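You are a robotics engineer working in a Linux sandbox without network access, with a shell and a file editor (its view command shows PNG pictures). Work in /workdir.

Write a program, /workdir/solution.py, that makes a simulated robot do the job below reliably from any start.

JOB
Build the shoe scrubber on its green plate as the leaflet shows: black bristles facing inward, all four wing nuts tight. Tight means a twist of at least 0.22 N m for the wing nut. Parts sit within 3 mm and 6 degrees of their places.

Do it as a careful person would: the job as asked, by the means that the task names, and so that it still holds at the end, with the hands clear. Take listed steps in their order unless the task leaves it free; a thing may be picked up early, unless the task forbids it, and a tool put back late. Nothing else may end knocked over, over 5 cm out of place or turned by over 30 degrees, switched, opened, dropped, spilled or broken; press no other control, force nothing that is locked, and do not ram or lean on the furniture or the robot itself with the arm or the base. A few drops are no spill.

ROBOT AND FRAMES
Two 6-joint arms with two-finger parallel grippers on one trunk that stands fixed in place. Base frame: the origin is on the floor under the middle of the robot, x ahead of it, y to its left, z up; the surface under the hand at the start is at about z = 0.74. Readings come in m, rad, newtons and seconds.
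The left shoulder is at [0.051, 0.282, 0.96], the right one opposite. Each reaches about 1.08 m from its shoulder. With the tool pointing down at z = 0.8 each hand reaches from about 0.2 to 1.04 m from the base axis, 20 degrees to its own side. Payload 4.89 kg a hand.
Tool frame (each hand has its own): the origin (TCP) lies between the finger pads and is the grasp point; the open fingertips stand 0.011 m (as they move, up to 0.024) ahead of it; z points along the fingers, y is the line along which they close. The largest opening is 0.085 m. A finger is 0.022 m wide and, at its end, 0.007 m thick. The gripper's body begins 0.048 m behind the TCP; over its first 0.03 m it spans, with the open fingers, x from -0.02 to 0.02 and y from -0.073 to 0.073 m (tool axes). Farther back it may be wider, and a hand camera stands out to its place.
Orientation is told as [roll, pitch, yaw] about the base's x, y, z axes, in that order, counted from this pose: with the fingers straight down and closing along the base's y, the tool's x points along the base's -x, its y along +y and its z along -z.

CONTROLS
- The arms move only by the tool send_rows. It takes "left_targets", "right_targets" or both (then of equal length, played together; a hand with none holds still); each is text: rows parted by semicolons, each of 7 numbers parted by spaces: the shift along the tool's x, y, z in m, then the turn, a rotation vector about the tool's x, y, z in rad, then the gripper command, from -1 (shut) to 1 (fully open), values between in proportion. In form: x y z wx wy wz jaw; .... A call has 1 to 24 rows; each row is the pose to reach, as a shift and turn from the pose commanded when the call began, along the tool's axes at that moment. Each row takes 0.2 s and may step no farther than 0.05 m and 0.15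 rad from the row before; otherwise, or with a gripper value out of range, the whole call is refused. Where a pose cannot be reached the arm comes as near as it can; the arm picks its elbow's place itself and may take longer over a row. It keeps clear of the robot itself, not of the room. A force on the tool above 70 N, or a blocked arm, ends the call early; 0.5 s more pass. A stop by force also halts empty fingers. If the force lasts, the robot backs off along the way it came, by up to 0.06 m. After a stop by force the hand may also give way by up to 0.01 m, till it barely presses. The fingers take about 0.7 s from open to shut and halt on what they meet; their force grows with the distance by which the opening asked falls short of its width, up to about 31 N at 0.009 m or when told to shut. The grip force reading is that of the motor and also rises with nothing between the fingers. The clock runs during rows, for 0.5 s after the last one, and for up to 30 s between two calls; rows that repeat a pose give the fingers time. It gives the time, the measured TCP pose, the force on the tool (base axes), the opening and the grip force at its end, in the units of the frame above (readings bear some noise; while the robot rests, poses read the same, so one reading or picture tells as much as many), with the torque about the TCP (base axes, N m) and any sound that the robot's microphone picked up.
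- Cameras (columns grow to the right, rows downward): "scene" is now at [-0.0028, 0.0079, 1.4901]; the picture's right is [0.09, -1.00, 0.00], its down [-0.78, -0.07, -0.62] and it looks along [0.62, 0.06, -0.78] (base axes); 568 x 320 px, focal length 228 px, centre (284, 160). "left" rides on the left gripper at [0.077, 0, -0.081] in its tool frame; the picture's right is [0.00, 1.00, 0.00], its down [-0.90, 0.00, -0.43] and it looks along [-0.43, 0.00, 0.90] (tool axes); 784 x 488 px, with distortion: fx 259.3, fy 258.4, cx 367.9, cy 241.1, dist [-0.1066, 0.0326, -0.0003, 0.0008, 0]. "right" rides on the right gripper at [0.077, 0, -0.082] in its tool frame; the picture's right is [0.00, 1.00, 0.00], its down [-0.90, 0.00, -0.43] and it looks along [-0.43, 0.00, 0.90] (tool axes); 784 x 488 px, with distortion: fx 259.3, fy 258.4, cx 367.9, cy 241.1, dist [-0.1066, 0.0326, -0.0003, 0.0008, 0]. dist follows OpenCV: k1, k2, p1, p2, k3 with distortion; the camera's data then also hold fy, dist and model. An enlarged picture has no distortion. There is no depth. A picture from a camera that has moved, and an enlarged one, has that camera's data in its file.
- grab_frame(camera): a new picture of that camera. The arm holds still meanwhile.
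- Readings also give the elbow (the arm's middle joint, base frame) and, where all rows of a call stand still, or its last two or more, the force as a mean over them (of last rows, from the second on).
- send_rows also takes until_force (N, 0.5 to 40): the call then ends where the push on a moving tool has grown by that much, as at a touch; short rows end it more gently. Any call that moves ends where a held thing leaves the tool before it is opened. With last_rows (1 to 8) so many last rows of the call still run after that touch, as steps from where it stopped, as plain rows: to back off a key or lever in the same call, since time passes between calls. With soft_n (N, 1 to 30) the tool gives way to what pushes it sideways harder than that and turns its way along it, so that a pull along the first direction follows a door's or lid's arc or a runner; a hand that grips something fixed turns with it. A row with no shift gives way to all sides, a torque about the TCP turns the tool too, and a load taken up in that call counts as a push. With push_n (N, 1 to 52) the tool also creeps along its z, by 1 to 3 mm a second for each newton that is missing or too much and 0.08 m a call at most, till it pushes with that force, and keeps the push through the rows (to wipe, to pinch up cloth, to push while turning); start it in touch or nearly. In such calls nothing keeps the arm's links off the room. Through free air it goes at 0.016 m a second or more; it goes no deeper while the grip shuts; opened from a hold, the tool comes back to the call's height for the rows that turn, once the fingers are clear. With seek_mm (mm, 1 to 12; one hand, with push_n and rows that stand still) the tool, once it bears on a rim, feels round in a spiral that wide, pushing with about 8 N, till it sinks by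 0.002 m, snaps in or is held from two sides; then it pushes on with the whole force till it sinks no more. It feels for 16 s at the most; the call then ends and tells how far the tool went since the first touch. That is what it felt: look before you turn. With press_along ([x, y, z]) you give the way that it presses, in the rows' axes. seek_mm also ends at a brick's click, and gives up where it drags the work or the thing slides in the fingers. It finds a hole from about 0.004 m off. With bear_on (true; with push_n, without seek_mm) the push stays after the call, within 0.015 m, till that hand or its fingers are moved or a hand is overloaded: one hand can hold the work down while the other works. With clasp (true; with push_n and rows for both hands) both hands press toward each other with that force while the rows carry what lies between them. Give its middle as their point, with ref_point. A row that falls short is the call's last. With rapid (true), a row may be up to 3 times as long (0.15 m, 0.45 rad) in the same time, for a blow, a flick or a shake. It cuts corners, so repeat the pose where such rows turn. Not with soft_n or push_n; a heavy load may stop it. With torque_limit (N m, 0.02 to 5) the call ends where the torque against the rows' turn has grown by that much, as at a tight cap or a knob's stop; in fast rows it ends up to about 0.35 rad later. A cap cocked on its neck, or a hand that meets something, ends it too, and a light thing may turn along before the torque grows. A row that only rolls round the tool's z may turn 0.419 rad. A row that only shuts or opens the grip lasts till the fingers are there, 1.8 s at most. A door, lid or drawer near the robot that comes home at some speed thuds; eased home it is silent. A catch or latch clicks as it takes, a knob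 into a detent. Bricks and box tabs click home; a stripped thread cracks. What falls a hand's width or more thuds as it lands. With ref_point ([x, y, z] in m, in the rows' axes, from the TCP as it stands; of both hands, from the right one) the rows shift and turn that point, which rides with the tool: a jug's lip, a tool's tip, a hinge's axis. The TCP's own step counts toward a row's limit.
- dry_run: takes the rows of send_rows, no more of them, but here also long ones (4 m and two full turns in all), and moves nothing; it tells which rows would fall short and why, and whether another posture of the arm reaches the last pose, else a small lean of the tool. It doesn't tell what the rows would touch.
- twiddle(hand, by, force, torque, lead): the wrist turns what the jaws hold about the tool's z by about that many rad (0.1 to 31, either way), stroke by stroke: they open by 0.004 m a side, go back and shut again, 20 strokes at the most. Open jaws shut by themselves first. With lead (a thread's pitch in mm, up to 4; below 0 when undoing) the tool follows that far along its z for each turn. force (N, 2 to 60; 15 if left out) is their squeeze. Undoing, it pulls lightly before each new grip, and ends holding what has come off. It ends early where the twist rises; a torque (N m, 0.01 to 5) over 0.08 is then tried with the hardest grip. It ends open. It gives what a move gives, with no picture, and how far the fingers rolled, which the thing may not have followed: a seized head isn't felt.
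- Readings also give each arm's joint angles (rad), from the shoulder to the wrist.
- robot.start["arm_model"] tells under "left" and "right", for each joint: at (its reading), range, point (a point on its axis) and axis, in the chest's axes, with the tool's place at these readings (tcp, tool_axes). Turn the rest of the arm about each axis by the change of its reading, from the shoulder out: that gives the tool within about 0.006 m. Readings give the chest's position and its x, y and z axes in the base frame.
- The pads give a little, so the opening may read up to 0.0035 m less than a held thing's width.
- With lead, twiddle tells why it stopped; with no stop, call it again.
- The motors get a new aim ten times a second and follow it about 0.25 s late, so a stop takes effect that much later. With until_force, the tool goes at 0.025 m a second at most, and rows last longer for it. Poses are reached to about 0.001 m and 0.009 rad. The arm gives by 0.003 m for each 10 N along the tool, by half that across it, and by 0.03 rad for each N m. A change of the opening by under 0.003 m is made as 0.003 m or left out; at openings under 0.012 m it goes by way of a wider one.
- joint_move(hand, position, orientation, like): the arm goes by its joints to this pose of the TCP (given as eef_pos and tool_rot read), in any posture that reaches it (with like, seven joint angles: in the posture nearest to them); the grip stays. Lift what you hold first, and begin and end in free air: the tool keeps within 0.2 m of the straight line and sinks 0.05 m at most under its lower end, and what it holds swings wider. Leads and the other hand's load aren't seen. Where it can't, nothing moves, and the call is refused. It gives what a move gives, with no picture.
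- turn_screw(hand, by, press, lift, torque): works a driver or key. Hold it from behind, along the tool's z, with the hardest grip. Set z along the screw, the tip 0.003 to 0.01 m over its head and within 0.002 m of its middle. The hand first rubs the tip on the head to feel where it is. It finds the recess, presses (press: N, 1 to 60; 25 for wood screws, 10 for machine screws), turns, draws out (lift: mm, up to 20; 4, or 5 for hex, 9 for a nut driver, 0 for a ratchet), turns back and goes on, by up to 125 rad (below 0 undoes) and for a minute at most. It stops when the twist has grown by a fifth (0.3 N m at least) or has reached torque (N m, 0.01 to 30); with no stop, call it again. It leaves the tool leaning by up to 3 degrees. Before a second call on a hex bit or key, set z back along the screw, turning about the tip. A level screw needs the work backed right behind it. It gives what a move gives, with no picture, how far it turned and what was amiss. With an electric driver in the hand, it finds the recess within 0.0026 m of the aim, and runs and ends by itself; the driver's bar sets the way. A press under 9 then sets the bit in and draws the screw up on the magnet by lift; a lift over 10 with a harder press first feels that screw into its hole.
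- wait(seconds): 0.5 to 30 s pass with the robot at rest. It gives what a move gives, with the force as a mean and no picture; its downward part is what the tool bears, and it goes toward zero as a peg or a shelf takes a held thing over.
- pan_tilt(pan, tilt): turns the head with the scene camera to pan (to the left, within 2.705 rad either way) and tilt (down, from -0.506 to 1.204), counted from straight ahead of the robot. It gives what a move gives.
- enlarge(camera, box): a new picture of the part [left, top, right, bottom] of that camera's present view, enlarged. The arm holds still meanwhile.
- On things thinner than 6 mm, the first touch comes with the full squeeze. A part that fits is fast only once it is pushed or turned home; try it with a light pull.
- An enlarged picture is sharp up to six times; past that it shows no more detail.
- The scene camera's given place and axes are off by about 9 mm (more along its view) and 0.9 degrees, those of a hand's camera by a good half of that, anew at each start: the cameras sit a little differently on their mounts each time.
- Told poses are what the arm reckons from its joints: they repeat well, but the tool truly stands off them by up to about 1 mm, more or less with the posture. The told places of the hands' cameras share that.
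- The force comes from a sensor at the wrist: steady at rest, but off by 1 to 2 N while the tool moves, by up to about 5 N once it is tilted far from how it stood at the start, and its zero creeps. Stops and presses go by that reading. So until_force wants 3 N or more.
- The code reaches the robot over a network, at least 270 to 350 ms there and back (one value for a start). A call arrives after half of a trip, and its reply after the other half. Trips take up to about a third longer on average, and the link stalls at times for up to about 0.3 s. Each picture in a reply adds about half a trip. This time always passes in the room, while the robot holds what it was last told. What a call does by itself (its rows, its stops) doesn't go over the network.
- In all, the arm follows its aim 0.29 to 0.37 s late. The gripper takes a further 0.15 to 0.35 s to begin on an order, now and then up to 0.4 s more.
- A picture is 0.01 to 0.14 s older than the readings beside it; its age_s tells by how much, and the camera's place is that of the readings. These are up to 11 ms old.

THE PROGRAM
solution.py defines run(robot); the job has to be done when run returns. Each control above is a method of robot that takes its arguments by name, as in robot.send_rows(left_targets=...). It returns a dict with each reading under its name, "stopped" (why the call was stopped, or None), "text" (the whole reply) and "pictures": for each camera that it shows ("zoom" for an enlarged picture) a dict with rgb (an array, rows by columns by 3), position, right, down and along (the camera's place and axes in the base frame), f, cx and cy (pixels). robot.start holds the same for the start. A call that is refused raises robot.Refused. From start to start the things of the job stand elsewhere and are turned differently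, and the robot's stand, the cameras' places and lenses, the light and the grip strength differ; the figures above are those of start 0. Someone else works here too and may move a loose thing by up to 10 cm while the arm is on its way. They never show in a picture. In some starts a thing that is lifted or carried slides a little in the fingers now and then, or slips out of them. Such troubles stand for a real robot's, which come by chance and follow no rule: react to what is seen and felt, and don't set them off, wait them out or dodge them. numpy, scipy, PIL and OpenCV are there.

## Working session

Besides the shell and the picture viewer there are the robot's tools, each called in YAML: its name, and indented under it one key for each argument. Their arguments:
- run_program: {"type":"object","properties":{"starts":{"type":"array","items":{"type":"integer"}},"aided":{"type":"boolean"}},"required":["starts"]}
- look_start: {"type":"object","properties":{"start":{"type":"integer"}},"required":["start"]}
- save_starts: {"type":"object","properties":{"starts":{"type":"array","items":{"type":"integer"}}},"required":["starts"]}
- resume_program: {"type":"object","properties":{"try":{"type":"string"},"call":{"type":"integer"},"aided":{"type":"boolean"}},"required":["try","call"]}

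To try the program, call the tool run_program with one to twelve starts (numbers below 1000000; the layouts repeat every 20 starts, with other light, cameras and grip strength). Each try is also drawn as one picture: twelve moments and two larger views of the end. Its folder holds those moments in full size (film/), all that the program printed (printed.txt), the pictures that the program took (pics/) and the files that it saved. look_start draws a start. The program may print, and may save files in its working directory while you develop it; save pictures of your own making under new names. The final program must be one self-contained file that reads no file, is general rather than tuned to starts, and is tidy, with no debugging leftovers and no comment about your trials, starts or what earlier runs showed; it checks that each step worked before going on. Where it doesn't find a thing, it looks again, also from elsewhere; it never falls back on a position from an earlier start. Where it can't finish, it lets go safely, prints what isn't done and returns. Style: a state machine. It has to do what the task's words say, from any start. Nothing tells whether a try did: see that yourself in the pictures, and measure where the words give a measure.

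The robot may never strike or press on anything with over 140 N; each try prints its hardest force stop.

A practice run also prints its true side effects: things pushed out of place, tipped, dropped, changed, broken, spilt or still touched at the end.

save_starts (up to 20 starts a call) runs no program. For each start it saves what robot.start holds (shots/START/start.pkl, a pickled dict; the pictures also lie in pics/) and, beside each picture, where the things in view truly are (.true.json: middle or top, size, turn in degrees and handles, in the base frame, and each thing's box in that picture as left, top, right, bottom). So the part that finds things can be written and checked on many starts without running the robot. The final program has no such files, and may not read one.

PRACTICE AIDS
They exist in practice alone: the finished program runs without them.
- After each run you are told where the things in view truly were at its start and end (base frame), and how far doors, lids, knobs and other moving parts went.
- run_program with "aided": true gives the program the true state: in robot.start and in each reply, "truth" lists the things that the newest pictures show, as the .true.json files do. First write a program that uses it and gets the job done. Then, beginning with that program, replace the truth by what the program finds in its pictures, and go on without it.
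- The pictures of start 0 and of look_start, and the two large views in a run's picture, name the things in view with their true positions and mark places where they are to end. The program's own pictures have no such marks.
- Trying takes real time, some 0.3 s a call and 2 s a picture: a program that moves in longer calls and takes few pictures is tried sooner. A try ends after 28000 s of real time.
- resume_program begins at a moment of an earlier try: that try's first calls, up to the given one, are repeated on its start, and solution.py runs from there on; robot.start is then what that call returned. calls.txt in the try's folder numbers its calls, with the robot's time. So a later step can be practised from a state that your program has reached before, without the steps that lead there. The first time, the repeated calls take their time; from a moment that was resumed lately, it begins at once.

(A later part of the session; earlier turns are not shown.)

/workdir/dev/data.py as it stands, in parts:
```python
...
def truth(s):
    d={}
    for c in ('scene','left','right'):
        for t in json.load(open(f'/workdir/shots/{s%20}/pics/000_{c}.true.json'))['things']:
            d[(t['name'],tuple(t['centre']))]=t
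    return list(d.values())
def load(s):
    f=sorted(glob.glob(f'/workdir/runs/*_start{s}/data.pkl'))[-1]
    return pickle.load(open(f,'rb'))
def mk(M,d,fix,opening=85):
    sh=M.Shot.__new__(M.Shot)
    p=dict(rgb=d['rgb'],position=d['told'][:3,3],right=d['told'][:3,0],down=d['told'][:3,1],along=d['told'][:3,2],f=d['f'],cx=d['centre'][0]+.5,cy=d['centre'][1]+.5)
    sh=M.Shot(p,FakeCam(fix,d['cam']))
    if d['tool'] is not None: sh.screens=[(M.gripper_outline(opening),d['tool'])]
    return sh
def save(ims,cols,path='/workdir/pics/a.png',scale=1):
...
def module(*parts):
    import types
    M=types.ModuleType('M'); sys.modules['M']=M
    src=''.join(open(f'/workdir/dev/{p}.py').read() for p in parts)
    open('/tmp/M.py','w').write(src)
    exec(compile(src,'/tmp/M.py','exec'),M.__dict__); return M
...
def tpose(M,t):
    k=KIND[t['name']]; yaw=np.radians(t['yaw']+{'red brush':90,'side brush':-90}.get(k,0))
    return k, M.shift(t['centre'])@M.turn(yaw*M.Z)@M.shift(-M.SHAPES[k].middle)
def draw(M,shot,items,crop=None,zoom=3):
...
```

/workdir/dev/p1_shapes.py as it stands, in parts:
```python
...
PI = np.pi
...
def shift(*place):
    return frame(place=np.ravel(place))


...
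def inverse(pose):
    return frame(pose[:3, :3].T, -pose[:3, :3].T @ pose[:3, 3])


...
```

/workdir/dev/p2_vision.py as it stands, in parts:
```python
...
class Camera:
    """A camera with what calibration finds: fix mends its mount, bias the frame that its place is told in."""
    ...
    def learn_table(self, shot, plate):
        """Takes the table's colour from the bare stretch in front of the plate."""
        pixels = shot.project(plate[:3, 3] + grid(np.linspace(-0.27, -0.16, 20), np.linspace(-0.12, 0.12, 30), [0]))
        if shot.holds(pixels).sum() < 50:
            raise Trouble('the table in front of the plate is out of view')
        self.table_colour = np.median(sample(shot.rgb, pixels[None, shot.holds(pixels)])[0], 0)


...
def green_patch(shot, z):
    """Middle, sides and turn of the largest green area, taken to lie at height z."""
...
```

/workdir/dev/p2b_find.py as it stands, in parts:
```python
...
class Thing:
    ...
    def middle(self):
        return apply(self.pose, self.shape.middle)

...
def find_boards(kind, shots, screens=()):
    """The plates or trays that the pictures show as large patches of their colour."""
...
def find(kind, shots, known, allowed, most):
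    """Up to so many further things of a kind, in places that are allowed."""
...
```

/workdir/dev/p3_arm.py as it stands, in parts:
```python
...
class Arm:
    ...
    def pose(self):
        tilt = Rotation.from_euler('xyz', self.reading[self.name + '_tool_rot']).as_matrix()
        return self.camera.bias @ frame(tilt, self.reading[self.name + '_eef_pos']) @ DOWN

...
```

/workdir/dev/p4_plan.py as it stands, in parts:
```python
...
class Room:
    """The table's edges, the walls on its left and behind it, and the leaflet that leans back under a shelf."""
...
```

```bash
cd /workdir && cat dev/p2b_find.py dev/p3_arm.py
```

```text
# ---------------------------------------------------------------- finding things

class Thing:
    def __init__(self, kind, pose):
        self.kind, self.shape, self.pose = kind, SHAPES[kind], pose

    @property
    def middle(self):
        return apply(self.pose, self.shape.middle)

    @property
    def corners(self):
        return apply(self.pose, self.shape.corners)


def screens_of(things, but=None):
    return [(thing.shape, thing.pose) for thing in things if thing is not but and thing.kind != 'tray']


def top_of(things, places):
    """The height of the table or of the highest of the things at each place."""
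    tops = np.full(len(places), TABLE)
    for thing in things:
        for prism in thing.shape.prisms:
            corners = apply(thing.pose, np.vstack([prism.low, prism.high]))[:, :2]
            near = np.all((places[:, :2] > corners.min(0)) & (places[:, :2] < corners.max(0)), 1)
            enter, leave = prism.span(apply(inverse(thing.pose), places[near] * (1, 1, 0)), thing.pose[2:3, :3])
            tops[near] = np.maximum(tops[near], np.where(enter < leave, leave, 0))
    return tops


# The ways a part can lie, as turns from upright.
RESTS = {
    'red brush': [turn(a * PI / 2 * X) for a in range(4)],
    'side brush': [turn(a * PI / 2 * X) for a in range(4)],
    'scraper bar': [turn(a * X) for a in (0, 1.83, -1.83)],
    'sleeve': [turn(a * PI / 2 * X) for a in range(2)],
    'wing nut': [turn(a * X) for a in (0, PI / 2, 2.15, PI)],
}
TELLTALES = {'side brush': 'black', 'red brush': 'red', 'wing nut': 'brass', 'sleeve': 'black'}
SMALL = ('sleeve', 'wing nut')


def lying(kind, yaws, place, level):
    """The poses in which a thing can rest on a level, with its middle over the place."""
    shape, poses = SHAPES[kind], []
    for k, rest in enumerate(RESTS[kind]):
        rest = rest @ shift(-shape.middle)
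        rest = shift(*place[:2], level - apply(rest, shape.corners)[:, 2].min()), rest
        poses += [rest[0] @ turn(yaw * Z) @ rest[1] for yaw in (yaws[:1] if (kind, k) == ('sleeve', 0) else yaws)]
    return poses


def rested(kind, pose):
    """The same pose, levelled where it is within the pictures' error of a way to rest."""
    middle = SHAPES[kind].middle
    if kind == 'sleeve':
        pose = pose @ about(middle, PI * X * (pose[2, 2] < 0))
        pose = pose @ turn(-np.arctan2(pose[2, 0], pose[2, 1]) * Z * (pose[2, 2] < 0.9))
    for rest in RESTS[kind]:
        for up in (rest[2, :3], rest[2, :3] * (1, -1, 1)):
            if up @ pose[2, :3] > np.cos(0.035 if kind == 'scraper bar' else 0.06):
                return pose @ about(middle, np.cross(up, pose[2, :3]))
    return pose


def covered(shot, screens, grow):
    """The pixels that the hand and the known things take up."""
    mask = np.zeros(shot.rgb.shape[:2], np.uint8)
    for shape, pose in (*shot.screens, *screens):
        for prism in shape.prisms:
            pixels = np.clip(shot.project(apply(pose, np.vstack([prism.low, prism.high]))), -9000, 9000)
            cv2.fillConvexPoly(mask, cv2.convexHull(np.int32(pixels + 0.5)), 1)
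    return cv2.dilate(mask, np.ones((2 * grow + 1,) * 2, np.uint8)) > 0


def blobs(kind, shot, known):
    """Where unexplained patches of a kind's colour lie: place, direction and room for search."""
    shape, ground = SHAPES[kind], [thing for thing in known if thing.kind == 'tray']
    size = shot.table_pixel
    mask = shot.masks[TELLTALES[kind]] & ~covered(shot, screens_of(known), round(2.5 * MM / size))
    width = round((2 if kind == 'wing nut' else 7) * MM / size) | 1
    mask = cv2.morphologyEx(mask, cv2.MORPH_CLOSE, np.ones((5, 5)))
    mask = cv2.morphologyEx(mask, cv2.MORPH_OPEN, np.ones((width, width)))
    least, most = {'wing nut': (80, 3000), 'sleeve': (120, 4000)}.get(kind, (1400, 20000))
    count, labels, stats, _ = cv2.connectedComponentsWithStats(mask)
    for k in range(1, count):
        if least < stats[k, 4] * (size / MM) ** 2 < most:
            pixels = np.argwhere(labels == k)[:, ::-1]
            level = top_of(ground, shot.on_level(pixels.mean(0)[None], TABLE + 0.01))[0]
            points = shot.on_level(pixels, level + min(shape.middle[2], 0.02))
            spreads, axes = np.linalg.eigh(np.cov(points[:, :2].T))
            yield points.mean(0), np.arctan2(axes[1, 1], axes[0, 1]), np.sqrt(12 * spreads[::-1])


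def streaks(shot, known):
    """Long straight edges beside grey that no known thing explains, told as blobs tells its patches."""
    busy = covered(shot, screens_of(known), 3)
    for tray in (thing for thing in known if thing.kind == 'tray'):
        rim = np.int32(shot.project(apply(tray.pose, tray.shape.prisms[0].high)))
        busy |= cv2.polylines(np.zeros(busy.shape, np.uint8), [np.clip(rim, -9000, 9000)], True, 1, 7) > 0
    grey = np.uint8(np.clip(128 + 250 * (shot.tones[..., 2] - np.median(shot.tones[..., 2])) / 2, 0, 255))
    lines = cv2.createLineSegmentDetector().detect(grey)[0]
    plain = cv2.dilate(shot.masks['steel'] & ~shot.masks['table'], np.ones((5, 5)))
    for ends in () if lines is None else lines.reshape(-1, 2, 2):
        a, b = shot.on_level(ends, TABLE + 0.012)
        along = np.linspace(a, b, 20)
        if (0.04 < np.linalg.norm(b - a) < 0.225 and look_up(shot, busy, along).mean() < 0.4
                and look_up(shot, plain, along).mean() > 0.5):
            yield (a + b) / 2, np.arctan2(*(b - a)[1::-1]), np.array([np.linalg.norm(b - a), 0])


def settle(kind, pose, shots, screens, doubt=(0.004,) * 3 + (0.1,) * 3):
    """Fits a thing from a rough pose; returns its pose and how well the pictures bear it out (0 to 1)."""
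    pose, share = fit(SHAPES[kind], pose, shots, doubt, screens=screens)
    return pose, share * likeness(SHAPES[kind], pose, shots, screens)[0]


def identify(kind, clue, shots, known):
    """The likeliest pose of a thing of this kind at a clue, and how well the pictures bear it out."""
    place, way, (length, breadth) = clue
    shape, screens = SHAPES[kind], screens_of(known)
    if kind in SMALL:
        yaws = np.arange(0, PI if kind == 'sleeve' else 2 * PI, PI / 12)
        reach = [np.arange(-r, r, 0.0015) for r in (max(0.009, v / 2 - 0.005) for v in (length, breadth))]
    else:
        yaws = way + (np.array([0, -0.025, 0.025]) if kind == 'scraper bar' else
                      np.array([0, -0.05, 0.05, -0.1, 0.1]) if length > 2.2 * breadth else np.arange(0, PI, 0.06))
        along = (0.23 - length) / 2 if kind == 'scraper bar' else 0.012 + abs(length - 0.135) / 2
        reach = [np.arange(-along, along, 0.0025), np.arange(-0.027, 0.027, 0.0015)]
    shifts = apply(turn(way * Z), grid(*reach, [0]))
    ends = place + np.outer([-1, 1], [np.cos(way), np.sin(way), 0]) * shape.radius
    shots = [shot for shot in shots if shot.sees(np.linspace(*ends, 5)).sum() > 1]
    if not shots:
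        return None, 0
    best = max(shots, key=lambda shot: shot.sees(np.linspace(*ends, 9)).sum()
               - np.linalg.norm((place - shot.told[:3, 3])[:2]))
    levels, counts = np.unique(top_of(known, place + shifts).round(3), return_counts=True)
    levels = levels[np.argsort(-counts)[:2]]
    poses = [pose for level in levels for pose in lying(kind, yaws, place, level)]
    tries = [settle(kind, pose, shots, screens) for score, pose in search(shape, poses, shifts, best, 4) if score > 0.2]
    return max(tries, key=lambda pair: pair[1], default=(None, 0))


MAP_X, MAP_Y = np.arange(0.1, 1.3, 0.004), np.arange(-0.8, 0.85, 0.004)


def top_view(shots, colours, level):
    """For each colour, a map of the level: 1 where the sharpest pictures show it, nan where none looks."""
    places, votes, total = grid(MAP_X, MAP_Y, [level]), 0, 0
    for shot in shots:
        weight = look_up(shot, ~covered(shot, (), 4), places) / shot.table_pixel ** 2
        votes = votes + weight * np.array([look_up(shot, shot.masks[name], places) for name in colours])
        total = total + weight
    return (votes / np.where(total > 0, total, np.nan)).reshape(len(colours), len(MAP_X), -1)


def find_boards(kind, shots, screens=()):
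    """The plates or trays that the pictures show as large patches of their colour."""
    shape, found = SHAPES[kind], []
    mask = np.uint8(top_view(shots, [shape.prisms[0].colour], TABLE + 0.009)[0] > 0.45)
    mask = cv2.morphologyEx(cv2.morphologyEx(mask, cv2.MORPH_OPEN, np.ones((2, 2))), cv2.MORPH_CLOSE, np.ones((7, 7)))
    for contour in cv2.findContours(mask, cv2.RETR_EXTERNAL, cv2.CHAIN_APPROX_SIMPLE)[0]:
        middle, sides, angle = cv2.minAreaRect(np.float32([(MAP_X[i], MAP_Y[j]) for j, i in contour[:, 0]]))
        if 0.18 < min(sides) and max(sides) < 0.33:
            yaws = (np.radians(angle + np.array([0, 90])) + PI / 2) % PI - PI / 2
            tries = [fit(shape, shift(*middle, TABLE) @ turn(yaw * Z), shots, (0.01, 0.01, 2e-4, 1e-3, 1e-3, 0.05),
                         screens=screens, reaches=(8, 6, 4, 2.5, 1.5, 1, 0.7)) for yaw in yaws]
            pose, share = max(tries, key=lambda pair: pair[1])
            if DEBUG: print(kind, twist(pose).round(3), [round(t[1], 2) for t in tries])
            if share > 0.35:
                found.append(Thing(kind, pose))
    return found


def overlaps(thing, others):
    """Whether a thing would take up the same room as one of the others."""
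    points = apply(thing.pose, thing.shape.faces[:, :3])
    return any(other.shape.contains(apply(inverse(other.pose), points), 0.002).mean() > 0.25 for other in others
               if other.kind != 'tray' and np.linalg.norm(other.middle - thing.middle) < other.shape.radius + 0.02)


def find(kind, shots, known, allowed, most):
    """Up to so many further things of a kind, in places that are allowed."""
    found, tried = [], []
    for _ in range(3):
        clues = [clue for shot in shots for clue in (streaks(shot, known + found) if kind == 'scraper bar'
                                                     else blobs(kind, shot, known + found)) if allowed(clue[0])]
        guesses = []
        for clue in sorted(clues, key=lambda clue: -clue[2][0]):
            if (any(np.linalg.norm(clue[0] - place) < 0.006 for place in tried)
                    or any(thing.shape.contains(apply(inverse(thing.pose), [clue[0]]), 0.012)[0]
                           for quality, thing in guesses if quality > 0.7)):
                continue
            tried.append(clue[0])
            pose, quality = identify(kind, clue, shots, known + found)
            if DEBUG: print('   ', kind, np.round(clue[0], 3), np.round(clue[2], 3), round(quality, 2))
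            if quality > 0.55:
                guesses.append((quality, Thing(kind, rested(kind, pose))))
        for quality, thing in sorted(guesses, key=lambda pair: -pair[0]):
            if len(found) < most and not overlaps(thing, known + found):
                thing.quality = quality
                found.append(thing)
        if not guesses or len(found) == most:
            break
    return found
DEBUG = False


# ---------------------------------------------------------------- arms

FULL_OPENING = 0.0852
LINK_RADII = np.array([0.055, 0.055, 0.055, 0.045, 0.045, 0.07])


class Arm:
    """One arm with its gripper and camera."""

    def __init__(self, robot, name):
        self.robot, self.name = robot, name
        self.side = 1 if name == 'left' else -1
        self.reading = robot.start
        self.camera = Camera(robot, name)
        self.aim, self.opening = self.pose, FULL_OPENING
        self.held = self.in_hand = None
        self.mount = inverse(self.pose) @ told_pose(robot.start['pictures'][name])
        self.measure_links(robot.start['arm_model'][name], robot.start['chest position'])

    def measure_links(self, model, chest):
        point, axis = np.array(model['point']), np.array(model['axis'])
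        wrist = point[5] + axis[5] * ((point[6] - point[5]) @ axis[5])
        self.base = point[0] + chest
        self.upper = np.linalg.norm(np.cross(point[3] - point[1], axis[1]))
        self.fore = np.linalg.norm(np.cross(point[4] - point[3], axis[1]))
        self.knuckle = abs((wrist - point[4]) @ axis[5])
        self.offset = (wrist - point[0]) @ axis[1]
        self.tool = np.linalg.norm(model['tcp'] - wrist)
        self.limits = np.array(model['range'])[[0, 1, 3, 4, 5, 6]]

    @property
    def pose(self):
        tilt = Rotation.from_euler('xyz', self.reading[self.name + '_tool_rot']).as_matrix()
        return self.camera.bias @ frame(tilt, self.reading[self.name + '_eef_pos']) @ DOWN

    @property
    def width(self):
        return self.reading[self.name + '_width']

    @property
    def force(self):
        return np.array(self.reading[self.name + '_ft_force'])

    @property
    def torque(self):
        return np.array(self.reading[self.name + '_torque'])

    def solve(self, poses):
        """Joint angles for a stack of poses, their room to the limits, and points along the arm."""
        place, tool_x, tool_z = poses[:, :3, 3], poses[:, :3, 0], poses[:, :3, 2]
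        wrist = place - self.tool * tool_z
        out = wrist - self.base
        away = np.maximum(np.hypot(out[:, 0], out[:, 1]), abs(self.offset) + 1e-6)
        heading = np.arctan2(out[:, 1], out[:, 0]) - np.arcsin(self.offset / away)
        ahead = np.c_[np.cos(heading), np.sin(heading), np.zeros(len(poses))]
        across = np.cross(Z, ahead)
        link = unit(np.cross(tool_z, across))
        end = out - self.knuckle * link
        far, high = np.sum(end * ahead, 1), end[:, 2]
        cosine = (far ** 2 + high ** 2 - self.upper ** 2 - self.fore ** 2) / (2 * self.upper * self.fore)
        elbow = np.arccos(np.clip(cosine, -1, 1))
        shoulder = np.arctan2(far, high) - np.arctan2(self.fore * np.sin(elbow),
                                                      self.upper + self.fore * np.cos(elbow))
        pitch = shoulder + elbow + PI / 2 - np.arctan2(np.sum(link * ahead, 1), link[:, 2])
        swing = PI / 2 + np.arcsin(np.clip(self.side * np.sum(tool_z * across, 1), -1, 1))
        roll = -self.side * np.arctan2(np.sum(np.cross(-link, tool_x) * tool_z, 1), np.sum(-link * tool_x, 1))
        joints = np.c_[-self.side * heading, shoulder, elbow, pitch, swing, roll]
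        room = np.minimum(joints - self.limits[:, 0], self.limits[:, 1] - joints)
        room[:, 2] = np.minimum(elbow - 0.25, self.limits[2, 1] - elbow)
        room[:, 4] = 1.25 - np.abs(swing - PI / 2)
        first = wrist - self.knuckle * link
        bend = self.base + self.upper * (np.sin(shoulder)[:, None] * ahead + np.cos(shoulder)[:, None] * Z)
        second = first - self.offset * across
        points = np.stack([wrist, first, second, (3 * second + bend) / 4, (second + bend) / 2, bend], 1)
        return joints, room.min(1), points

    def attitude(self, joints):
        """The tool's rotation at these joint angles."""
        pan, shoulder, elbow, pitch, swing, roll = joints
        return (turn(-self.side * pan * Z) @ turn((shoulder + elbow - pitch) * Y)
                @ turn(self.side * (swing - PI / 2) * X) @ DOWN @ turn(-self.side * roll * Z))[:3, :3]

    def between(self, start, goal, step=0.035):
        """Poses along a straight line; the wrist turns the way that its joints allow."""
        first, last = self.solve(np.array([start, goal]))[0]
        way = goal[:3, 3] - start[:3, 3]
        swing = np.abs(last - first)[[0, 4, 5]].sum() + abs((last - first) @ [0, 1, 1, -1, 0, 0])
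        count = int(max(np.linalg.norm(way) / step, swing / 0.13 if gap(start, goal)[1] > 0.13 else 0)) + 1
        return [frame(self.attitude(first + (last - first) * k), start[:3, 3] + way * k)
                for k in np.arange(1, count) / count] + [goal]

    def rows(self, poses, openings):
        back, rows = inverse(self.aim), [np.zeros(7)]
        for pose, opening in zip(poses, openings):
            row = np.r_[twist(back @ pose), 2 * opening / FULL_OPENING - 1]
            if row[3:6] @ rows[-1][3:6] < -4:
                row[3:6] -= 2 * PI * unit(row[3:6])
            rows.append(row)
        return '; '.join(' '.join('%.5f' % v for v in row) for row in rows[1:])

    def send(self, poses, openings=None, **options):
        """Plays the poses; returns why the robot stopped early, or None."""
        openings = [self.opening] * len(poses) if openings is None else openings
        for k in range(0, len(poses), 24):
            rows = self.rows(poses[k:k + 24], openings[k:k + 24])
            self.reading = self.robot.send_rows(**{self.name + '_targets': rows}, **options)
            self.aim, self.opening = poses[k:k + 24][-1], openings[k:k + 24][-1]
            distance, angle = gap(self.aim, self.pose)
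            astray = distance > 0.005 or angle > 0.03
            if self.reading['stopped'] or astray:
                self.aim = self.pose
                return self.reading['stopped'] or 'the arm fell short'
        return None

    def can_follow(self, poses):
        """Asks the robot whether the arm can go through these poses without meeting itself."""
        poses = [poses[k] for k in np.unique(np.linspace(0, len(poses) - 1, 24).round().astype(int))]
        reply = self.robot.dry_run(**{self.name + '_targets': self.rows(poses, [self.opening] * len(poses))})
        return 'fall short' not in reply['text']

    def line(self, goal, **options):
        return self.send(self.between(self.aim, goal), **options)

    def set_jaws(self, opening):
        return self.send([self.aim], [opening])

    def shoot(self, points, margin=0.006):
        """An enlarged picture that takes in these points."""
        shot = self.camera.enlarge(self.pose @ self.mount, points, margin)
        shot.screens = [(gripper_outline(round(self.width / MM)), self.pose)]
        return shot

    def viewpoint(self, target, distance, rotation, lean):
        """The tool pose whose camera sees the target clear of the fingers, from this distance."""
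        way = rotation[:3, :3] @ (-np.sin(lean), 0, np.cos(lean))
        return frame(rotation[:3, :3], target - distance * way - rotation[:3, :3] @ self.mount[:3, 3])
```

```bash
cd /workdir && cat dev/p4_plan.py dev/x_survey.py dev/data.py
```

```text
# ---------------------------------------------------------------- room to move

def run_of(flags, axis, inside):
    """The ends of the stretch round a point of the axis in which the flags are mostly set."""
    gaps = axis[np.convolve(~flags, np.ones(3), 'same') > 2]
    return max(gaps[gaps < inside], default=axis[0]) + 0.006, min(gaps[gaps > inside], default=axis[-1]) - 0.006


class Room:
    """The table's edges, the walls on its left and behind it, and the leaflet that leans back under a shelf."""

    def __init__(self, shots, plate):
        x, y = plate[:2, 3]
        table, paper, board, green = np.nan_to_num(top_view(shots, ('table', 'paper', 'board', 'green'), TABLE))
        near, aside = np.abs(MAP_X - x + 0.12) < 0.14, np.abs(MAP_Y - y)
        self.right, self.left = run_of(table[near].mean(0) > 0.2, MAP_Y, y)
        self.front = run_of((table + green)[:, aside < 0.15].mean(1) > 0.3, MAP_X, x - 0.2)[0]
        self.back = run_of(table[:, (aside > 0.33) & (aside < 0.53)].mean(1) > 0.15, MAP_X, x)[1]
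        self.foot = run_of(paper[:, aside < 0.12].mean(1) < 0.3, MAP_X, x)[1]
        self.leaflet = run_of(table[np.abs(MAP_X - self.foot - 0.025) < 0.015].mean(0) < 0.5, MAP_Y, y)
        if self.left - self.right < 0.8 or self.back - self.front < 0.5 or self.foot > self.back:
            raise Trouble('the table and the leaflet are not made out')

    def holds(self, place):
        """Whether a part can lie here."""
        x, y = place[:2]
        return (self.front + 0.01 < x < self.back - 0.03 and self.right + 0.01 < y < self.left - 0.02
                and (x < self.foot or not self.leaflet[0] < y < self.leaflet[1]))

    def clears(self, points, radius):
        """Whether balls round the points (along the last but one axis) all keep off walls, shelf and leaflet."""
        x, y, z = np.moveaxis(points, -1, 0)
        beside = (y + radius < self.leaflet[0]) | (y - radius > self.leaflet[1]) | (z - radius > TABLE + 0.28)
        return np.all((y + radius < self.left + 0.008) & (x + radius < self.back)
                      & ((z + radius < TABLE + 0.6) | (x + radius < self.foot))
                      & (beside | (x + 1.2 * radius < self.foot + 0.6 * (z - TABLE))), -1)


class Terrain:
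    """The heights of the things on the table, on a millimetre grid, grown sideways by several margins."""
    ORIGIN, SIZE = np.array([0.1, -0.75]), np.array([1150, 1550])
    PRICES = np.array([np.inf, 6, 3, 1.5, 0.5, 0])      # for no room, and for 0, 2, 4, 8 and 16 mm

    def __init__(self, things):
        top = np.full(self.SIZE, TABLE, np.float32)
        for thing in things:
            low, high = (self.cells(ends) for ends in (thing.corners.min(0), thing.corners.max(0) + MM))
            places = grid(*map(np.arange, low, high), [0]) * MM + np.r_[self.ORIGIN + MM / 2, 0]
            patch = top[low[0]:high[0], low[1]:high[1]]
            patch[:] = np.maximum(patch, top_of([thing], places).reshape(patch.shape))
        self.levels = [top]
        for steps in (1, 1, 2, 4):
            self.levels.append(cv2.dilate(self.levels[-1], cv2.getStructuringElement(cv2.MORPH_ELLIPSE, (5, 5)),
                                          iterations=steps))

    def cells(self, points):
        return np.clip(((points[..., :2] - self.ORIGIN) / MM).astype(int), 0, self.SIZE - 1)

    def headroom(self, points):
        """For each margin, the least height of the points (along the last but one axis) over the things."""
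        cells = self.cells(points) @ (self.SIZE[1], 1)
        return np.array([np.min(points[..., 2] - level.ravel()[cells], -1) for level in self.levels])

    def free_radius(self, places, room):
        """How far the places are from things and from the table's edges."""
        away = cv2.distanceTransform(np.uint8(self.levels[0] < TABLE + MM), cv2.DIST_L2, 3) * MM
        cells, x, y = self.cells(places), places[..., 0], places[..., 1]
        return np.min([away[cells[..., 0], cells[..., 1]], x - room.front, room.foot - x,
                       room.left - 0.15 - y, y - room.right], 0)


@lru_cache(maxsize=None)
def hand_points(opening, width):
    """Points on the fingers, both as they open and as they grip (whole mm), and on the rest of the hand."""
    fingers = [prism.edges(3 * MM)[:, :3] for size in {opening, width} for prism in gripper(size)[0]]
    body = [rows[:, :3] for prism in gripper(opening)[1] for rows in (prism.edges(0.014), prism.faces(0.014))]
    return np.vstack(fingers), np.vstack(body)


def carried(poses, points):
    """The points as each of a stack of poses carries them."""
    return np.float32(points) @ np.float32(poses[:, :3, :3]).transpose(0, 2, 1) + np.float32(poses[:, None, :3, 3])


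# ---------------------------------------------------------------- grips and seats

class Grip:
    """A tool pose in a part's frame: the pads meet the part at a point that lies depth behind their tips."""

    def __init__(self, point, width, price=0.0, pitch=0.0, side=np.eye(4), depth=6, aside=0):
        self.width, self.price = width * MM, price + abs(aside) / 20
        self.point = np.array([aside * MM, 0, fingertip(self.width) - depth * MM])
        self.pose = shift(np.array(point) * MM) @ side @ DOWN @ turn(pitch * Y) @ shift(-self.point)


PITCHES = (0, 0.3, -0.3, 0.55, -0.55)
ROUND = np.radians(np.arange(-175, 180, 10))
GRIPS = {
    'red brush': [Grip((x, 0, 13 + 10 * abs(a)), 32, abs(x) / 15 + 6 * abs(a), a)
                  for x in (0, 25, -25) for a in PITCHES],
    'scraper bar': [Grip((x, 0, 20), 4, abs(x) / 50 + 6 * abs(a), a) for x in (0, 25, -25) for a in PITCHES],
    'side brush': [Grip((x, 13.4, 14), 52.8, abs(x) / 15 + 6 * abs(a), a, turn(b * Z))
                   for x in (0, 25, -25) for a in PITCHES for b in (0, PI)],
    'sleeve': [Grip((0, 0, 20), 19, 6 * abs(a), a) for a in PITCHES],
    'wing nut': [Grip((0, 0, 9), 15.4)],
}
# Grips that only serve to turn a part upright or to get it out of a tight spot.
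SPARE_GRIPS = {
    'red brush': [Grip((x, 0, 20), 40, 3 * abs(a), a, turn(PI / 2 * X)) for x in (52, -52) for a in PITCHES],
    'scraper bar': [Grip((x, -3, 2), 4, 3 * abs(a), a, turn(PI / 2 * X)) for x in (63, -63) for a in PITCHES],
    'side brush': [Grip((x, y, 15), 30, 3 * abs(a), a, turn(b * X))
                   for x in (55, -55) for a in PITCHES for y, b in ((0, PI / 2), (6, -PI / 2))],
    'sleeve': [Grip((0, 0, 18), 19, 0, a, aside=d) for a in ROUND[9:-9] for d in (0, 5, -5)]
    + [Grip((0, y, 15), 30, 1 + y / 5, 0, turn(-PI / 2 * X)) for y in (0, 7)],
    'wing nut': [Grip((0, 0, 15), 38.6, (5 - depth), a, turn(PI / 2 * Z), depth, d)
                 for a in ROUND for depth, d in ((5, 0), (5, 5.5), (5, -5.5), (3, 0), (3, 5), (3, -5))],
}
HALF_TURNS = [np.eye(4), turn(PI * Z)]
ALL_TURNS = [turn(a * Z) for a in np.arange(24) * PI / 12]
ALIKE = {       # the turns that leave a part looking the same
    'red brush': HALF_TURNS, 'scraper bar': HALF_TURNS, 'wing nut': HALF_TURNS,
    'side brush': [np.eye(4), about((0, 0, 0.015), PI * Y)],
    'sleeve': [a @ b for a in ALL_TURNS for b in (np.eye(4), about((0, 0, 0.015), PI * Y))],
}


class Seat:
    """A part's place on the plate, and the height of the pins or studs that it goes over."""

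    def __init__(self, kind, x, y, z, yaw=0.0, entry=STUD_TOP):
        self.kind, self.pose = kind, shift(np.array([x, y, z]) * MM) @ turn(yaw * Z)
        self.drop = (entry - z) * MM
        self.thing, self.done, self.tries = None, False, 0

    def poses(self, plate):
        turns = ALL_TURNS if self.kind in SMALL else ALIKE[self.kind]
        return [plate @ self.pose @ same for same in turns]

    def takes(self, thing, plate):
        """Whether the thing sits here as the leaflet shows."""
        local = [inverse(plate @ self.pose) @ thing.pose @ same for same in ALIKE[self.kind]]
        high = self.drop - 0.002 if self.kind == 'wing nut' else 0.0025
        return thing.kind == self.kind and any(
            np.hypot(*pose[:2, 3]) < 0.003 and -0.003 < pose[2, 3] < high and pose[2, 2] > np.cos(0.1)
            and (self.kind in SMALL or pose[0, 0] > np.cos(0.05)) for pose in local)


def leaflet_steps():
    return [[Seat('red brush', 0, 0, PLATE_TOP, PI / 2, PIN_TOP)],
            [Seat('red brush', x, 0, PLATE_TOP, PI / 2, PIN_TOP) for x in (-50, 50)],
            [Seat('scraper bar', 0, y, COLLAR_TOP) for y in (-83, 83)],
            [Seat('sleeve', x, y, 22) for x, y in STUDS],
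            [Seat('side brush', x, 0, 52, np.sign(x) * PI / 2) for x in (-93, 93)],
            [Seat('wing nut', x, y, 82) for x, y in STUDS]]


import pickle
def run(robot):
    arms = [Arm(robot, n) for n in ('left', 'right')]
    def park(a):
        top = shift(0, 0, max(0, 1.03 - a.aim[2, 3])) @ a.aim
        print('park', a.send(a.between(a.aim, top) + a.between(top, shift(0.36, a.side * 0.6, 1.05) @ turn(a.side*0.5*Z) @ DOWN)))
    for a in arms: park(a)
    scene = Camera(robot, 'scene')
    sh = Shot(robot.grab_frame(camera='scene')['pictures']['scene'], scene)
    mid, sides, ang = green_patch(sh, 0.75)
    print('scene', mid, sides, ang)
    P = np.r_[mid, 0.74]
    out = {}
    def keep(s): return dict(rgb=np.uint8(s.rgb), told=s.told, f=s.f, centre=s.centre, tool=s.screens[0][1] if s.screens else None, cam=s.camera.name)
    out['scene'] = [keep(sh), keep(scene.enlarge(sh.told, P + grid([-0.3, 0.45], [-0.5, 0.5], [0, 0.25]), 0.0))]
    for a in arms:
        s = a.side
        shots = []
        plate = None
        for rv, yaw, dist in (((0, -0.15, 0), 0, 0.30), ((0, -0.15, 0), 1.4 * s, 0.29), ((-0.4 * s, -0.1, 0), 0, 0.29), ((0, -0.55, 0), 0, 0.29), ((0, -0.15, 0), -1.4 * s, 0.29), ((0.25 * s, -0.25, 0), 0, 0.29)):
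            for extra in (0, 0.15, 0.3):
                T = a.viewpoint(P + 0.04 * Z, dist, turn(np.array(rv) - extra * Y) @ turn(yaw * Z) @ DOWN)
                if a.solve(T[None])[1][0] > 0.05: break
            else:
                print('unreachable', rv, yaw); continue
            r = a.line(T)
            q = np.array(a.reading[a.name + '_joint angles'])[[0, 1, 3, 4, 5, 6]]
            print(r, extra, np.round(a.solve(T[None])[0][0] - q, 3), np.round(twist(inverse(T) @ a.pose) * 1000, 1))
            if plate is None:
                sh = a.shoot(P + grid([-0.14, 0.14], [-0.14, 0.14], [0]), 0.0)
                mid, sides, ang = green_patch(sh, 0.75)
                print('hand', mid, sides, ang)
                best = []
                for k in (0, 1):
                    pl = shift(*mid, 0.74) @ turn((ang + k * PI / 2) * Z)
                    best.append((sum(c for _, _, c in find_marks(sh, pl, 0.02)), k, pl))
                print([b[0] for b in best])
                plate = max(best, key=lambda b: b[0])[2]; P = plate[:3, 3]
            shots.append(a.shoot(apply(plate, MARKS), 0.018))
        pl, mis = calibrate(a.camera, shots, plate)
        print(a.name, 'fix', np.round(twist(a.camera.fix) * 1000, 2), 'plate', np.round(twist(pl), 4), 'misfit', mis * 1000)
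        out[a.name] = dict(fix=a.camera.fix, plate=pl, plate0=plate, cal=[keep(x) for x in shots], mount=a.mount)
        out[a.name]['fingers'] = keep(a.shoot(apply(a.pose, grid([-0.011, 0.011], [-0.05, 0.05], [0.011, -0.027])), 0.003))
        sv = []
        for dx, dy in ((-0.22, 0.0), (0.03, 0.1), (0.03, 0.32), (-0.2, 0.32)):
            for pitch in (0, 0.15, 0.3):
                c = P + (dx, dy * s, 0)
                T = a.viewpoint(c, 0.40, turn(-pitch * Y) @ DOWN)
                if a.solve(T[None])[1][0] > 0.05: break
            print('survey', pitch, a.line(T))
            sv.append(keep(a.shoot(c + grid([-0.16, 0.2], [-0.22, 0.22], [0]), 0.0)))
        out[a.name]['survey'] = sv
        park(a)
    pickle.dump(out, open('data.pkl', 'wb'))
import sys, json, pickle, glob, numpy as np, cv2
sys.path.insert(0,'/workdir/dev')
class FakeCam:
    def __init__(s,fix,name): s.fix=fix; s.name=name; s.bias=np.eye(4)
def truth(s):
    d={}
    for c in ('scene','left','right'):
        for t in json.load(open(f'/workdir/shots/{s%20}/pics/000_{c}.true.json'))['things']:
            d[(t['name'],tuple(t['centre']))]=t
    return list(d.values())
def load(s):
    f=sorted(glob.glob(f'/workdir/runs/*_start{s}/data.pkl'))[-1]
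    return pickle.load(open(f,'rb'))
def mk(M,d,fix,opening=85):
    sh=M.Shot.__new__(M.Shot)
    p=dict(rgb=d['rgb'],position=d['told'][:3,3],right=d['told'][:3,0],down=d['told'][:3,1],along=d['told'][:3,2],f=d['f'],cx=d['centre'][0]+.5,cy=d['centre'][1]+.5)
    sh=M.Shot(p,FakeCam(fix,d['cam']))
    if d['tool'] is not None: sh.screens=[(M.gripper_outline(opening),d['tool'])]
    return sh
def save(ims,cols,path='/workdir/pics/a.png',scale=1):
    ims=[np.uint8(np.clip(i,0,255)) for i in ims]
    ims=[np.dstack([i]*3) if i.ndim==2 else i for i in ims]
    h=max(i.shape[0] for i in ims); w=max(i.shape[1] for i in ims)
    rows=(len(ims)+cols-1)//cols
    out=np.zeros((rows*h,cols*w,3),np.uint8)
    for k,i in enumerate(ims): out[k//cols*h:k//cols*h+i.shape[0],k%cols*w:k%cols*w+i.shape[1]]=i
    if scale!=1: out=cv2.resize(out,None,fx=scale,fy=scale,interpolation=cv2.INTER_AREA if scale<1 else cv2.INTER_CUBIC)
    cv2.imwrite(path,out[...,::-1])
def module(*parts):
    import types
    M=types.ModuleType('M'); sys.modules['M']=M
    src=''.join(open(f'/workdir/dev/{p}.py').read() for p in parts)
    open('/tmp/M.py','w').write(src)
    exec(compile(src,'/tmp/M.py','exec'),M.__dict__); return M
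KIND={'red bottom brush':'red brush','scraper bar':'scraper bar','black side brush':'side brush','spacer sleeve':'sleeve','wing nut':'wing nut','green scrubber plate':'plate'}
def tpose(M,t):
    k=KIND[t['name']]; yaw=np.radians(t['yaw']+{'red brush':90,'side brush':-90}.get(k,0))
    return k, M.shift(t['centre'])@M.turn(yaw*M.Z)@M.shift(-M.SHAPES[k].middle)
def draw(M,shot,items,crop=None,zoom=3):
    im=np.uint8(shot.rgb)
    if crop is None: x0,y0,x1,y1=0,0,*shot.size
    else:
        px=shot.project(crop); x0,y0=np.maximum(px.min(0)-12,0).astype(int); x1,y1=np.minimum(px.max(0)+12,shot.size).astype(int)
    im=cv2.resize(im[y0:y1,x0:x1],None,fx=zoom,fy=zoom,interpolation=cv2.INTER_CUBIC)
    for shape,pose in items:
        p,n,w,_=M.outline(shape,pose,shot)
        for q,nn in zip((shot.project(p)-(x0,y0)+.5)*zoom-.5,n):
            t=np.array([nn[1],-nn[0]])*1.5
            cv2.line(im,tuple(np.int32((q-t)*16)),tuple(np.int32((q+t)*16)),(0,255,0),1,cv2.LINE_AA,4)
    return im
```

View /workdir/start0/pics/000_scene.png

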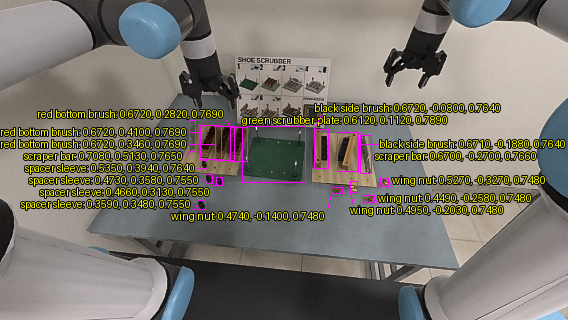

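```bash
cd /workdir && cat dev/t6.py dev/t9.py; ls pics shots | head -80; cat shots/0/pics/000_scene.true.json | head -c 1500
```

```text
from data import *
import time
M=module('p1_shapes','p2_vision','p2b_find'); from M import *
M.DEBUG=len(sys.argv)==2
for s in map(int,sys.argv[1:]):
    d=load(s); T=truth(s); t0=time.time(); out=[]; ims=[]
    for a,sg in(('left',1),('right',-1)):
        P=d[a]['plate'][:3,3]
        S=[mk(M,x,d[a]['fix']) for x in d[a]['survey']]
        tp=P+grid(np.arange(-.33,-.16,.01),np.arange(-.1,.4,.01)*sg,[0]); px=S[0].project(tp)
        tab=np.median(sample(S[0].rgb,px[S[0].holds(px)][None])[0],0)
        for sh in S: sh.camera.table_colour=tab
        x0=round((np.median([t['centre'][0] for t in T if 'red' in t['name']])-.022)/.05)*.05-.01
        yc=round(np.median([t['centre'][1] for t in T if 'red' in t['name']])/.05-.246/.05)*.05
        tr=shift(x0,yc+(.28 if sg>0 else -.27),.74)
        tr,q=fit(SHAPES['tray'],tr,S,[.01,.01,.002,.002,.002,.03],reaches=(6,4,2,1,.6))
        known=[Thing('plate',d[a]['plate']),Thing('tray',tr)]
        ok=lambda p: sg*(p[1]-P[1])>.1 and abs(p[1]-yc)<.58 and x0-.44<p[0] and (p[0]<x0+.14 or abs(p[1]-yc)>.23 and p[0]<x0+.3)
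        for k,n in (('side brush',2),('red brush',3),('wing nut',4),('sleeve',4),('scraper bar',2)):
            known+=find(k,S,known,ok,n)
        out+=known[2:]
        ims+=[draw(M,sh,[(t.shape,t.pose) for t in known[1:]],zoom=1) for sh in S[1:]]
    line=[]
    for t in T:
        k,p=tpose(M,t)
        if k=='plate': continue
        c=[o for o in out if o.kind==k and np.linalg.norm(o.middle-t['centre'])<.012]
        if not c: line.append('MISS %s %s t%d'%(k,t['centre'],t['tilt'])); continue
        o=c[0]; out.remove(o); tilt=np.degrees(np.arccos(o.pose[2,2]))
        if k=='sleeve': tilt=min(tilt,180-tilt)
        line.append('%s%.0f/%.2f/t%+.0f'%(k[:2],np.linalg.norm(o.middle-t['centre'])*1000,o.quality,tilt-t['tilt']))
    print(s,'%.0fs'%(time.time()-t0),' '.join(line),['FALSE %s %s %.2f'%(o.kind,o.middle.round(3),o.quality) for o in out],flush=True)
    save(ims,3,scale=.85)
from data import *
import time
M=module('p1_shapes','p2_vision','p2b_find','p3_arm','p4_plan'); from M import *
M.DEBUG=False
for s in map(int,sys.argv[1:]):
    d=load(s); t0=time.time(); plate=d['left']['plate'].copy(); plate[2,3]=.74
    sc=mk(M,d['scene'][0],np.eye(4)); mid=green_patch(sc,.75)[0]
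    Camera.learn_table(sc.camera,sc,shift(*mid,.74))
    f=lambda r:'%.3f %.3f | %.3f %.3f | %.3f %.3f %.3f'%(r.left,r.right,r.front,r.back,r.foot,*r.leaflet)
    r0=Room([sc],shift(*mid,.74)); sc.camera.bias=shift(*(plate[:2,3]-mid),0)
    S=[]
    for a in('left','right'):
        Q=[mk(M,x,d[a]['fix']) for x in d[a]['survey']]
        Camera.learn_table(Q[0].camera,Q[0],plate)
        for q in Q: q.camera.table_colour=Q[0].camera.table_colour
        S+=Q
    r=Room(S+[sc],plate)
    print(s,f(r0),' || ',f(r),[twist(t.pose)[[0,1,5]].round(3).tolist() for t in find_boards('tray',S)],[(twist(inverse(plate)@t.pose)[[0,1,5]]).round(3).tolist() for t in find_boards('plate',S)],'%.0fs'%(time.time()-t0))
pics:
a.png

shots:
0
1
10
11
12
13
14
15
16
17
18
19
2
3
4
5
6
7
8
9
{"time_s": 0.0, "things": [{"name": "green scrubber plate", "centre": [0.612, 0.112, 0.789], "size": [0.24, 0.216, 0.098], "yaw": -92.0, "tilt": 0, "foot_top_z": [0.74, 0.838], "box": [242, 126, 305, 182]}, {"name": "red bottom brush", "centre": [0.672, 0.282, 0.769], "size": [0.032, 0.192, 0.04], "yaw": -90.0, "tilt": 0, "foot_top_z": [0.749, 0.789], "box": [230, 127, 247, 161]}, {"name": "red bottom brush", "centre": [0.672, 0.346, 0.769], "size": [0.032, 0.192, 0.04], "yaw": -90.0, "tilt": 0, "foot_top_z": [0.749, 0.789], "box": [215, 126, 234, 160]}, {"name": "red bottom brush", "centre": [0.672, 0.41, 0.769], "size": [0.032, 0.192, 0.04], "yaw": -90.0, "tilt": 0, "foot_top_z": [0.749, 0.789], "box": [200, 125, 221, 159]}, {"name": "scraper bar", "centre": [0.708, 0.513, 0.765], "size": [0.212, 0.02, 0.034], "yaw": 21.0, "tilt": 10, "foot_top_z": [0.74, 0.79], "box": [189, 120, 195, 151]}, {"name": "black side brush", "centre": [0.672, -0.08, 0.764], "size": [0.053, 0.2, 0.03], "yaw": -90.0, "tilt": 0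, "foot_top_z": [0.749, 0.779], "box": [314, 129, 328, 168]}, {"name": "scraper bar", "centre": [0.67, -0.27, 0.766], "size": [0.212, 0.02, 0.034], "yaw": 0.0, "tilt": 0, "foot_top_z": [0.749, 0.783], "box": [360, 135, 371, 173]}, {"name": "black side brush", "centre": [0.671, -0.188, 0.764], "size": [0.053, 0.2, 0.03], "yaw": 75.0, "tilt": 0, "foot_top_z": [0.749, 0.779], "box": [337, 132, 358, 171]}, {"name": "spacer sleeve", "centre": [0.359, 0.348, 0.755], "size": [0.019,
```

```bash
cd /workdir/dev && python - <<'E'
import re
s=open('p2b_find.py').read()
s=s.replace("""            yaws = (np.radians(angle + np.array([0, 90])) + PI / 2) % PI - PI / 2
            tries""","""            yaws = (np.radians(angle + np.array([0, 90])) + PI / 2) % PI - PI / 2
            yaws = yaws if kind == 'plate' else yaws[np.abs(yaws) <= PI / 4]
            tries""")
open('p2b_find.py','w').write(s)
E
cat > t6.py <<'E'
from data import *
import time
M=module('p1_shapes','p2_vision','p2b_find','p3_arm','p4_plan'); from M import *
M.DEBUG=len(sys.argv)==2
for s in map(int,sys.argv[1:]):
    d=load(s); T=truth(s); t0=time.time(); out=[]; ims=[]
    plate=d['left']['plate'].copy(); plate[2,3]=.74
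    S=[]
    for a in('left','right'):
        Q=[mk(M,x,d[a]['fix']) for x in d[a]['survey']]
        cam=Q[0].camera
        for q in Q: q.camera=cam
        cam.bias=plate@inverse(d[a]['plate'])
        Camera.learn_table(cam,Q[0],plate)
        S+=Q
    sc=mk(M,d['scene'][0],np.eye(4)); mid=green_patch(sc,.75)[0]
    Camera.learn_table(sc.camera,sc,shift(*mid,.74)); sc.camera.bias=shift(*(plate[:2,3]-mid),0)
    room=Room(S+[sc],plate)
    known=[Thing('plate',plate)]+find_boards('tray',S); n0=len(known)
    for k,n in (('side brush',2),('red brush',3),('wing nut',4),('sleeve',4),('scraper bar',2)):
        known+=find(k,S,known,room.holds,n)
    out=known[n0:]
    ims+=[draw(M,sh,[(t.shape,t.pose) for t in known[1:]],zoom=1) for sh in S[1:4]+S[5:]]
    line=[]
    for t in T:
        k,p=tpose(M,t)
        if k=='plate': continue
        c=[o for o in out if o.kind==k and np.linalg.norm(o.middle-t['centre'])<.012]
        if not c: line.append('MISS %s %s t%d'%(k,t['centre'],t['tilt'])); continue
        o=c[0]; out.remove(o); tilt=np.degrees(np.arccos(o.pose[2,2]))
        if k=='sleeve': tilt=min(tilt,180-tilt)
        e=np.linalg.norm(o.middle-t['centre'])*1000
        if e>2.5 or o.quality<.7 or abs(tilt-t['tilt'])>4: line.append('%s%.0f/%.2f/t%+.0f'%(k[:2],e,o.quality,tilt-t['tilt']))
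    print(s,'%.0fs'%(time.time()-t0),n0,' '.join(line),['FALSE %s %s %.2f'%(o.kind,o.middle.round(3),o.quality) for o in out],flush=True)
    save(ims,3,scale=.85)
E
(python t6.py 0 1 2 3 4 5 > /tmp/a.txt 2>&1 &  python t6.py 6 7 9 10 12 > /tmp/b.txt 2>&1; wait); cat /tmp/a.txt /tmp/b.txt
```

```text
0 35s 3 sc5/0.72/t-7 si1/0.92/t+180 wi1/0.68/t+2 []
1 35s 3 re3/0.83/t+4 sc3/0.97/t-0 si2/0.94/t+180 sl3/0.93/t+0 wi3/0.83/t-0 wi3/0.80/t+4 wi5/0.94/t-0 []
2 35s 3 sc3/0.83/t+0 si3/0.87/t+0 wi3/0.86/t+0 []
3 33s 3 re1/0.65/t+0 sc4/0.97/t-0 []
4 17s 3  []
5 36s 3 si1/0.92/t+180 MISS sleeve [0.582, 0.196, 0.749] t90 ['FALSE sleeve [ 0.898 -0.332  0.757] 0.56']
6 31s 3  []
/workdir/dev/t6.py:30: RuntimeWarning: invalid value encountered in arccos
  o=c[0]; out.remove(o); tilt=np.degrees(np.arccos(o.pose[2,2]))
7 29s 3  []
9 25s 2 si8/0.63/t+0 sc9/0.81/t+3 MISS side brush [0.772, -0.22, 0.764] t0 wi4/0.96/t+0 MISS wing nut [0.614, -0.274, 0.757] t90 []
10 24s 3 sc2/0.71/t-7 wi3/0.83/t+0 []
12 21s 3  []
```

```bash
cd /workdir/dev && python t6.py 9 2>&1 | cut -c1-150 | head -12
```

```text
tray [ 0.743  0.328  0.74  -0.     0.    -0.003] [np.float64(0.77)]
tray [ 0.764 -0.222  0.74   0.    -0.     0.003] [np.float64(0.17)]
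    side brush [ 0.77  -0.151  0.755] [0.133 0.023] 0.47
    side brush [ 0.771 -0.235  0.755] [0.133 0.027] 0.55
    side brush [ 0.77  -0.143  0.755] [0.133 0.03 ] 0.63
    side brush [ 0.769 -0.246  0.755] [0.132 0.021] 0.52
    side brush [0.765 0.185 0.755] [0.121 0.023] 0
    red brush [0.771 0.233 0.769] [0.139 0.03 ] 0.83
    red brush [0.771 0.359 0.769] [0.138 0.03 ] 0.85
    red brush [0.77  0.295 0.769] [0.138 0.037] 0.84
    wing nut [ 0.617 -0.276  0.751] [0.038 0.019] 0.47
    wing nut [ 0.556 -0.295  0.751] [0.037 0.018] 0.96
```

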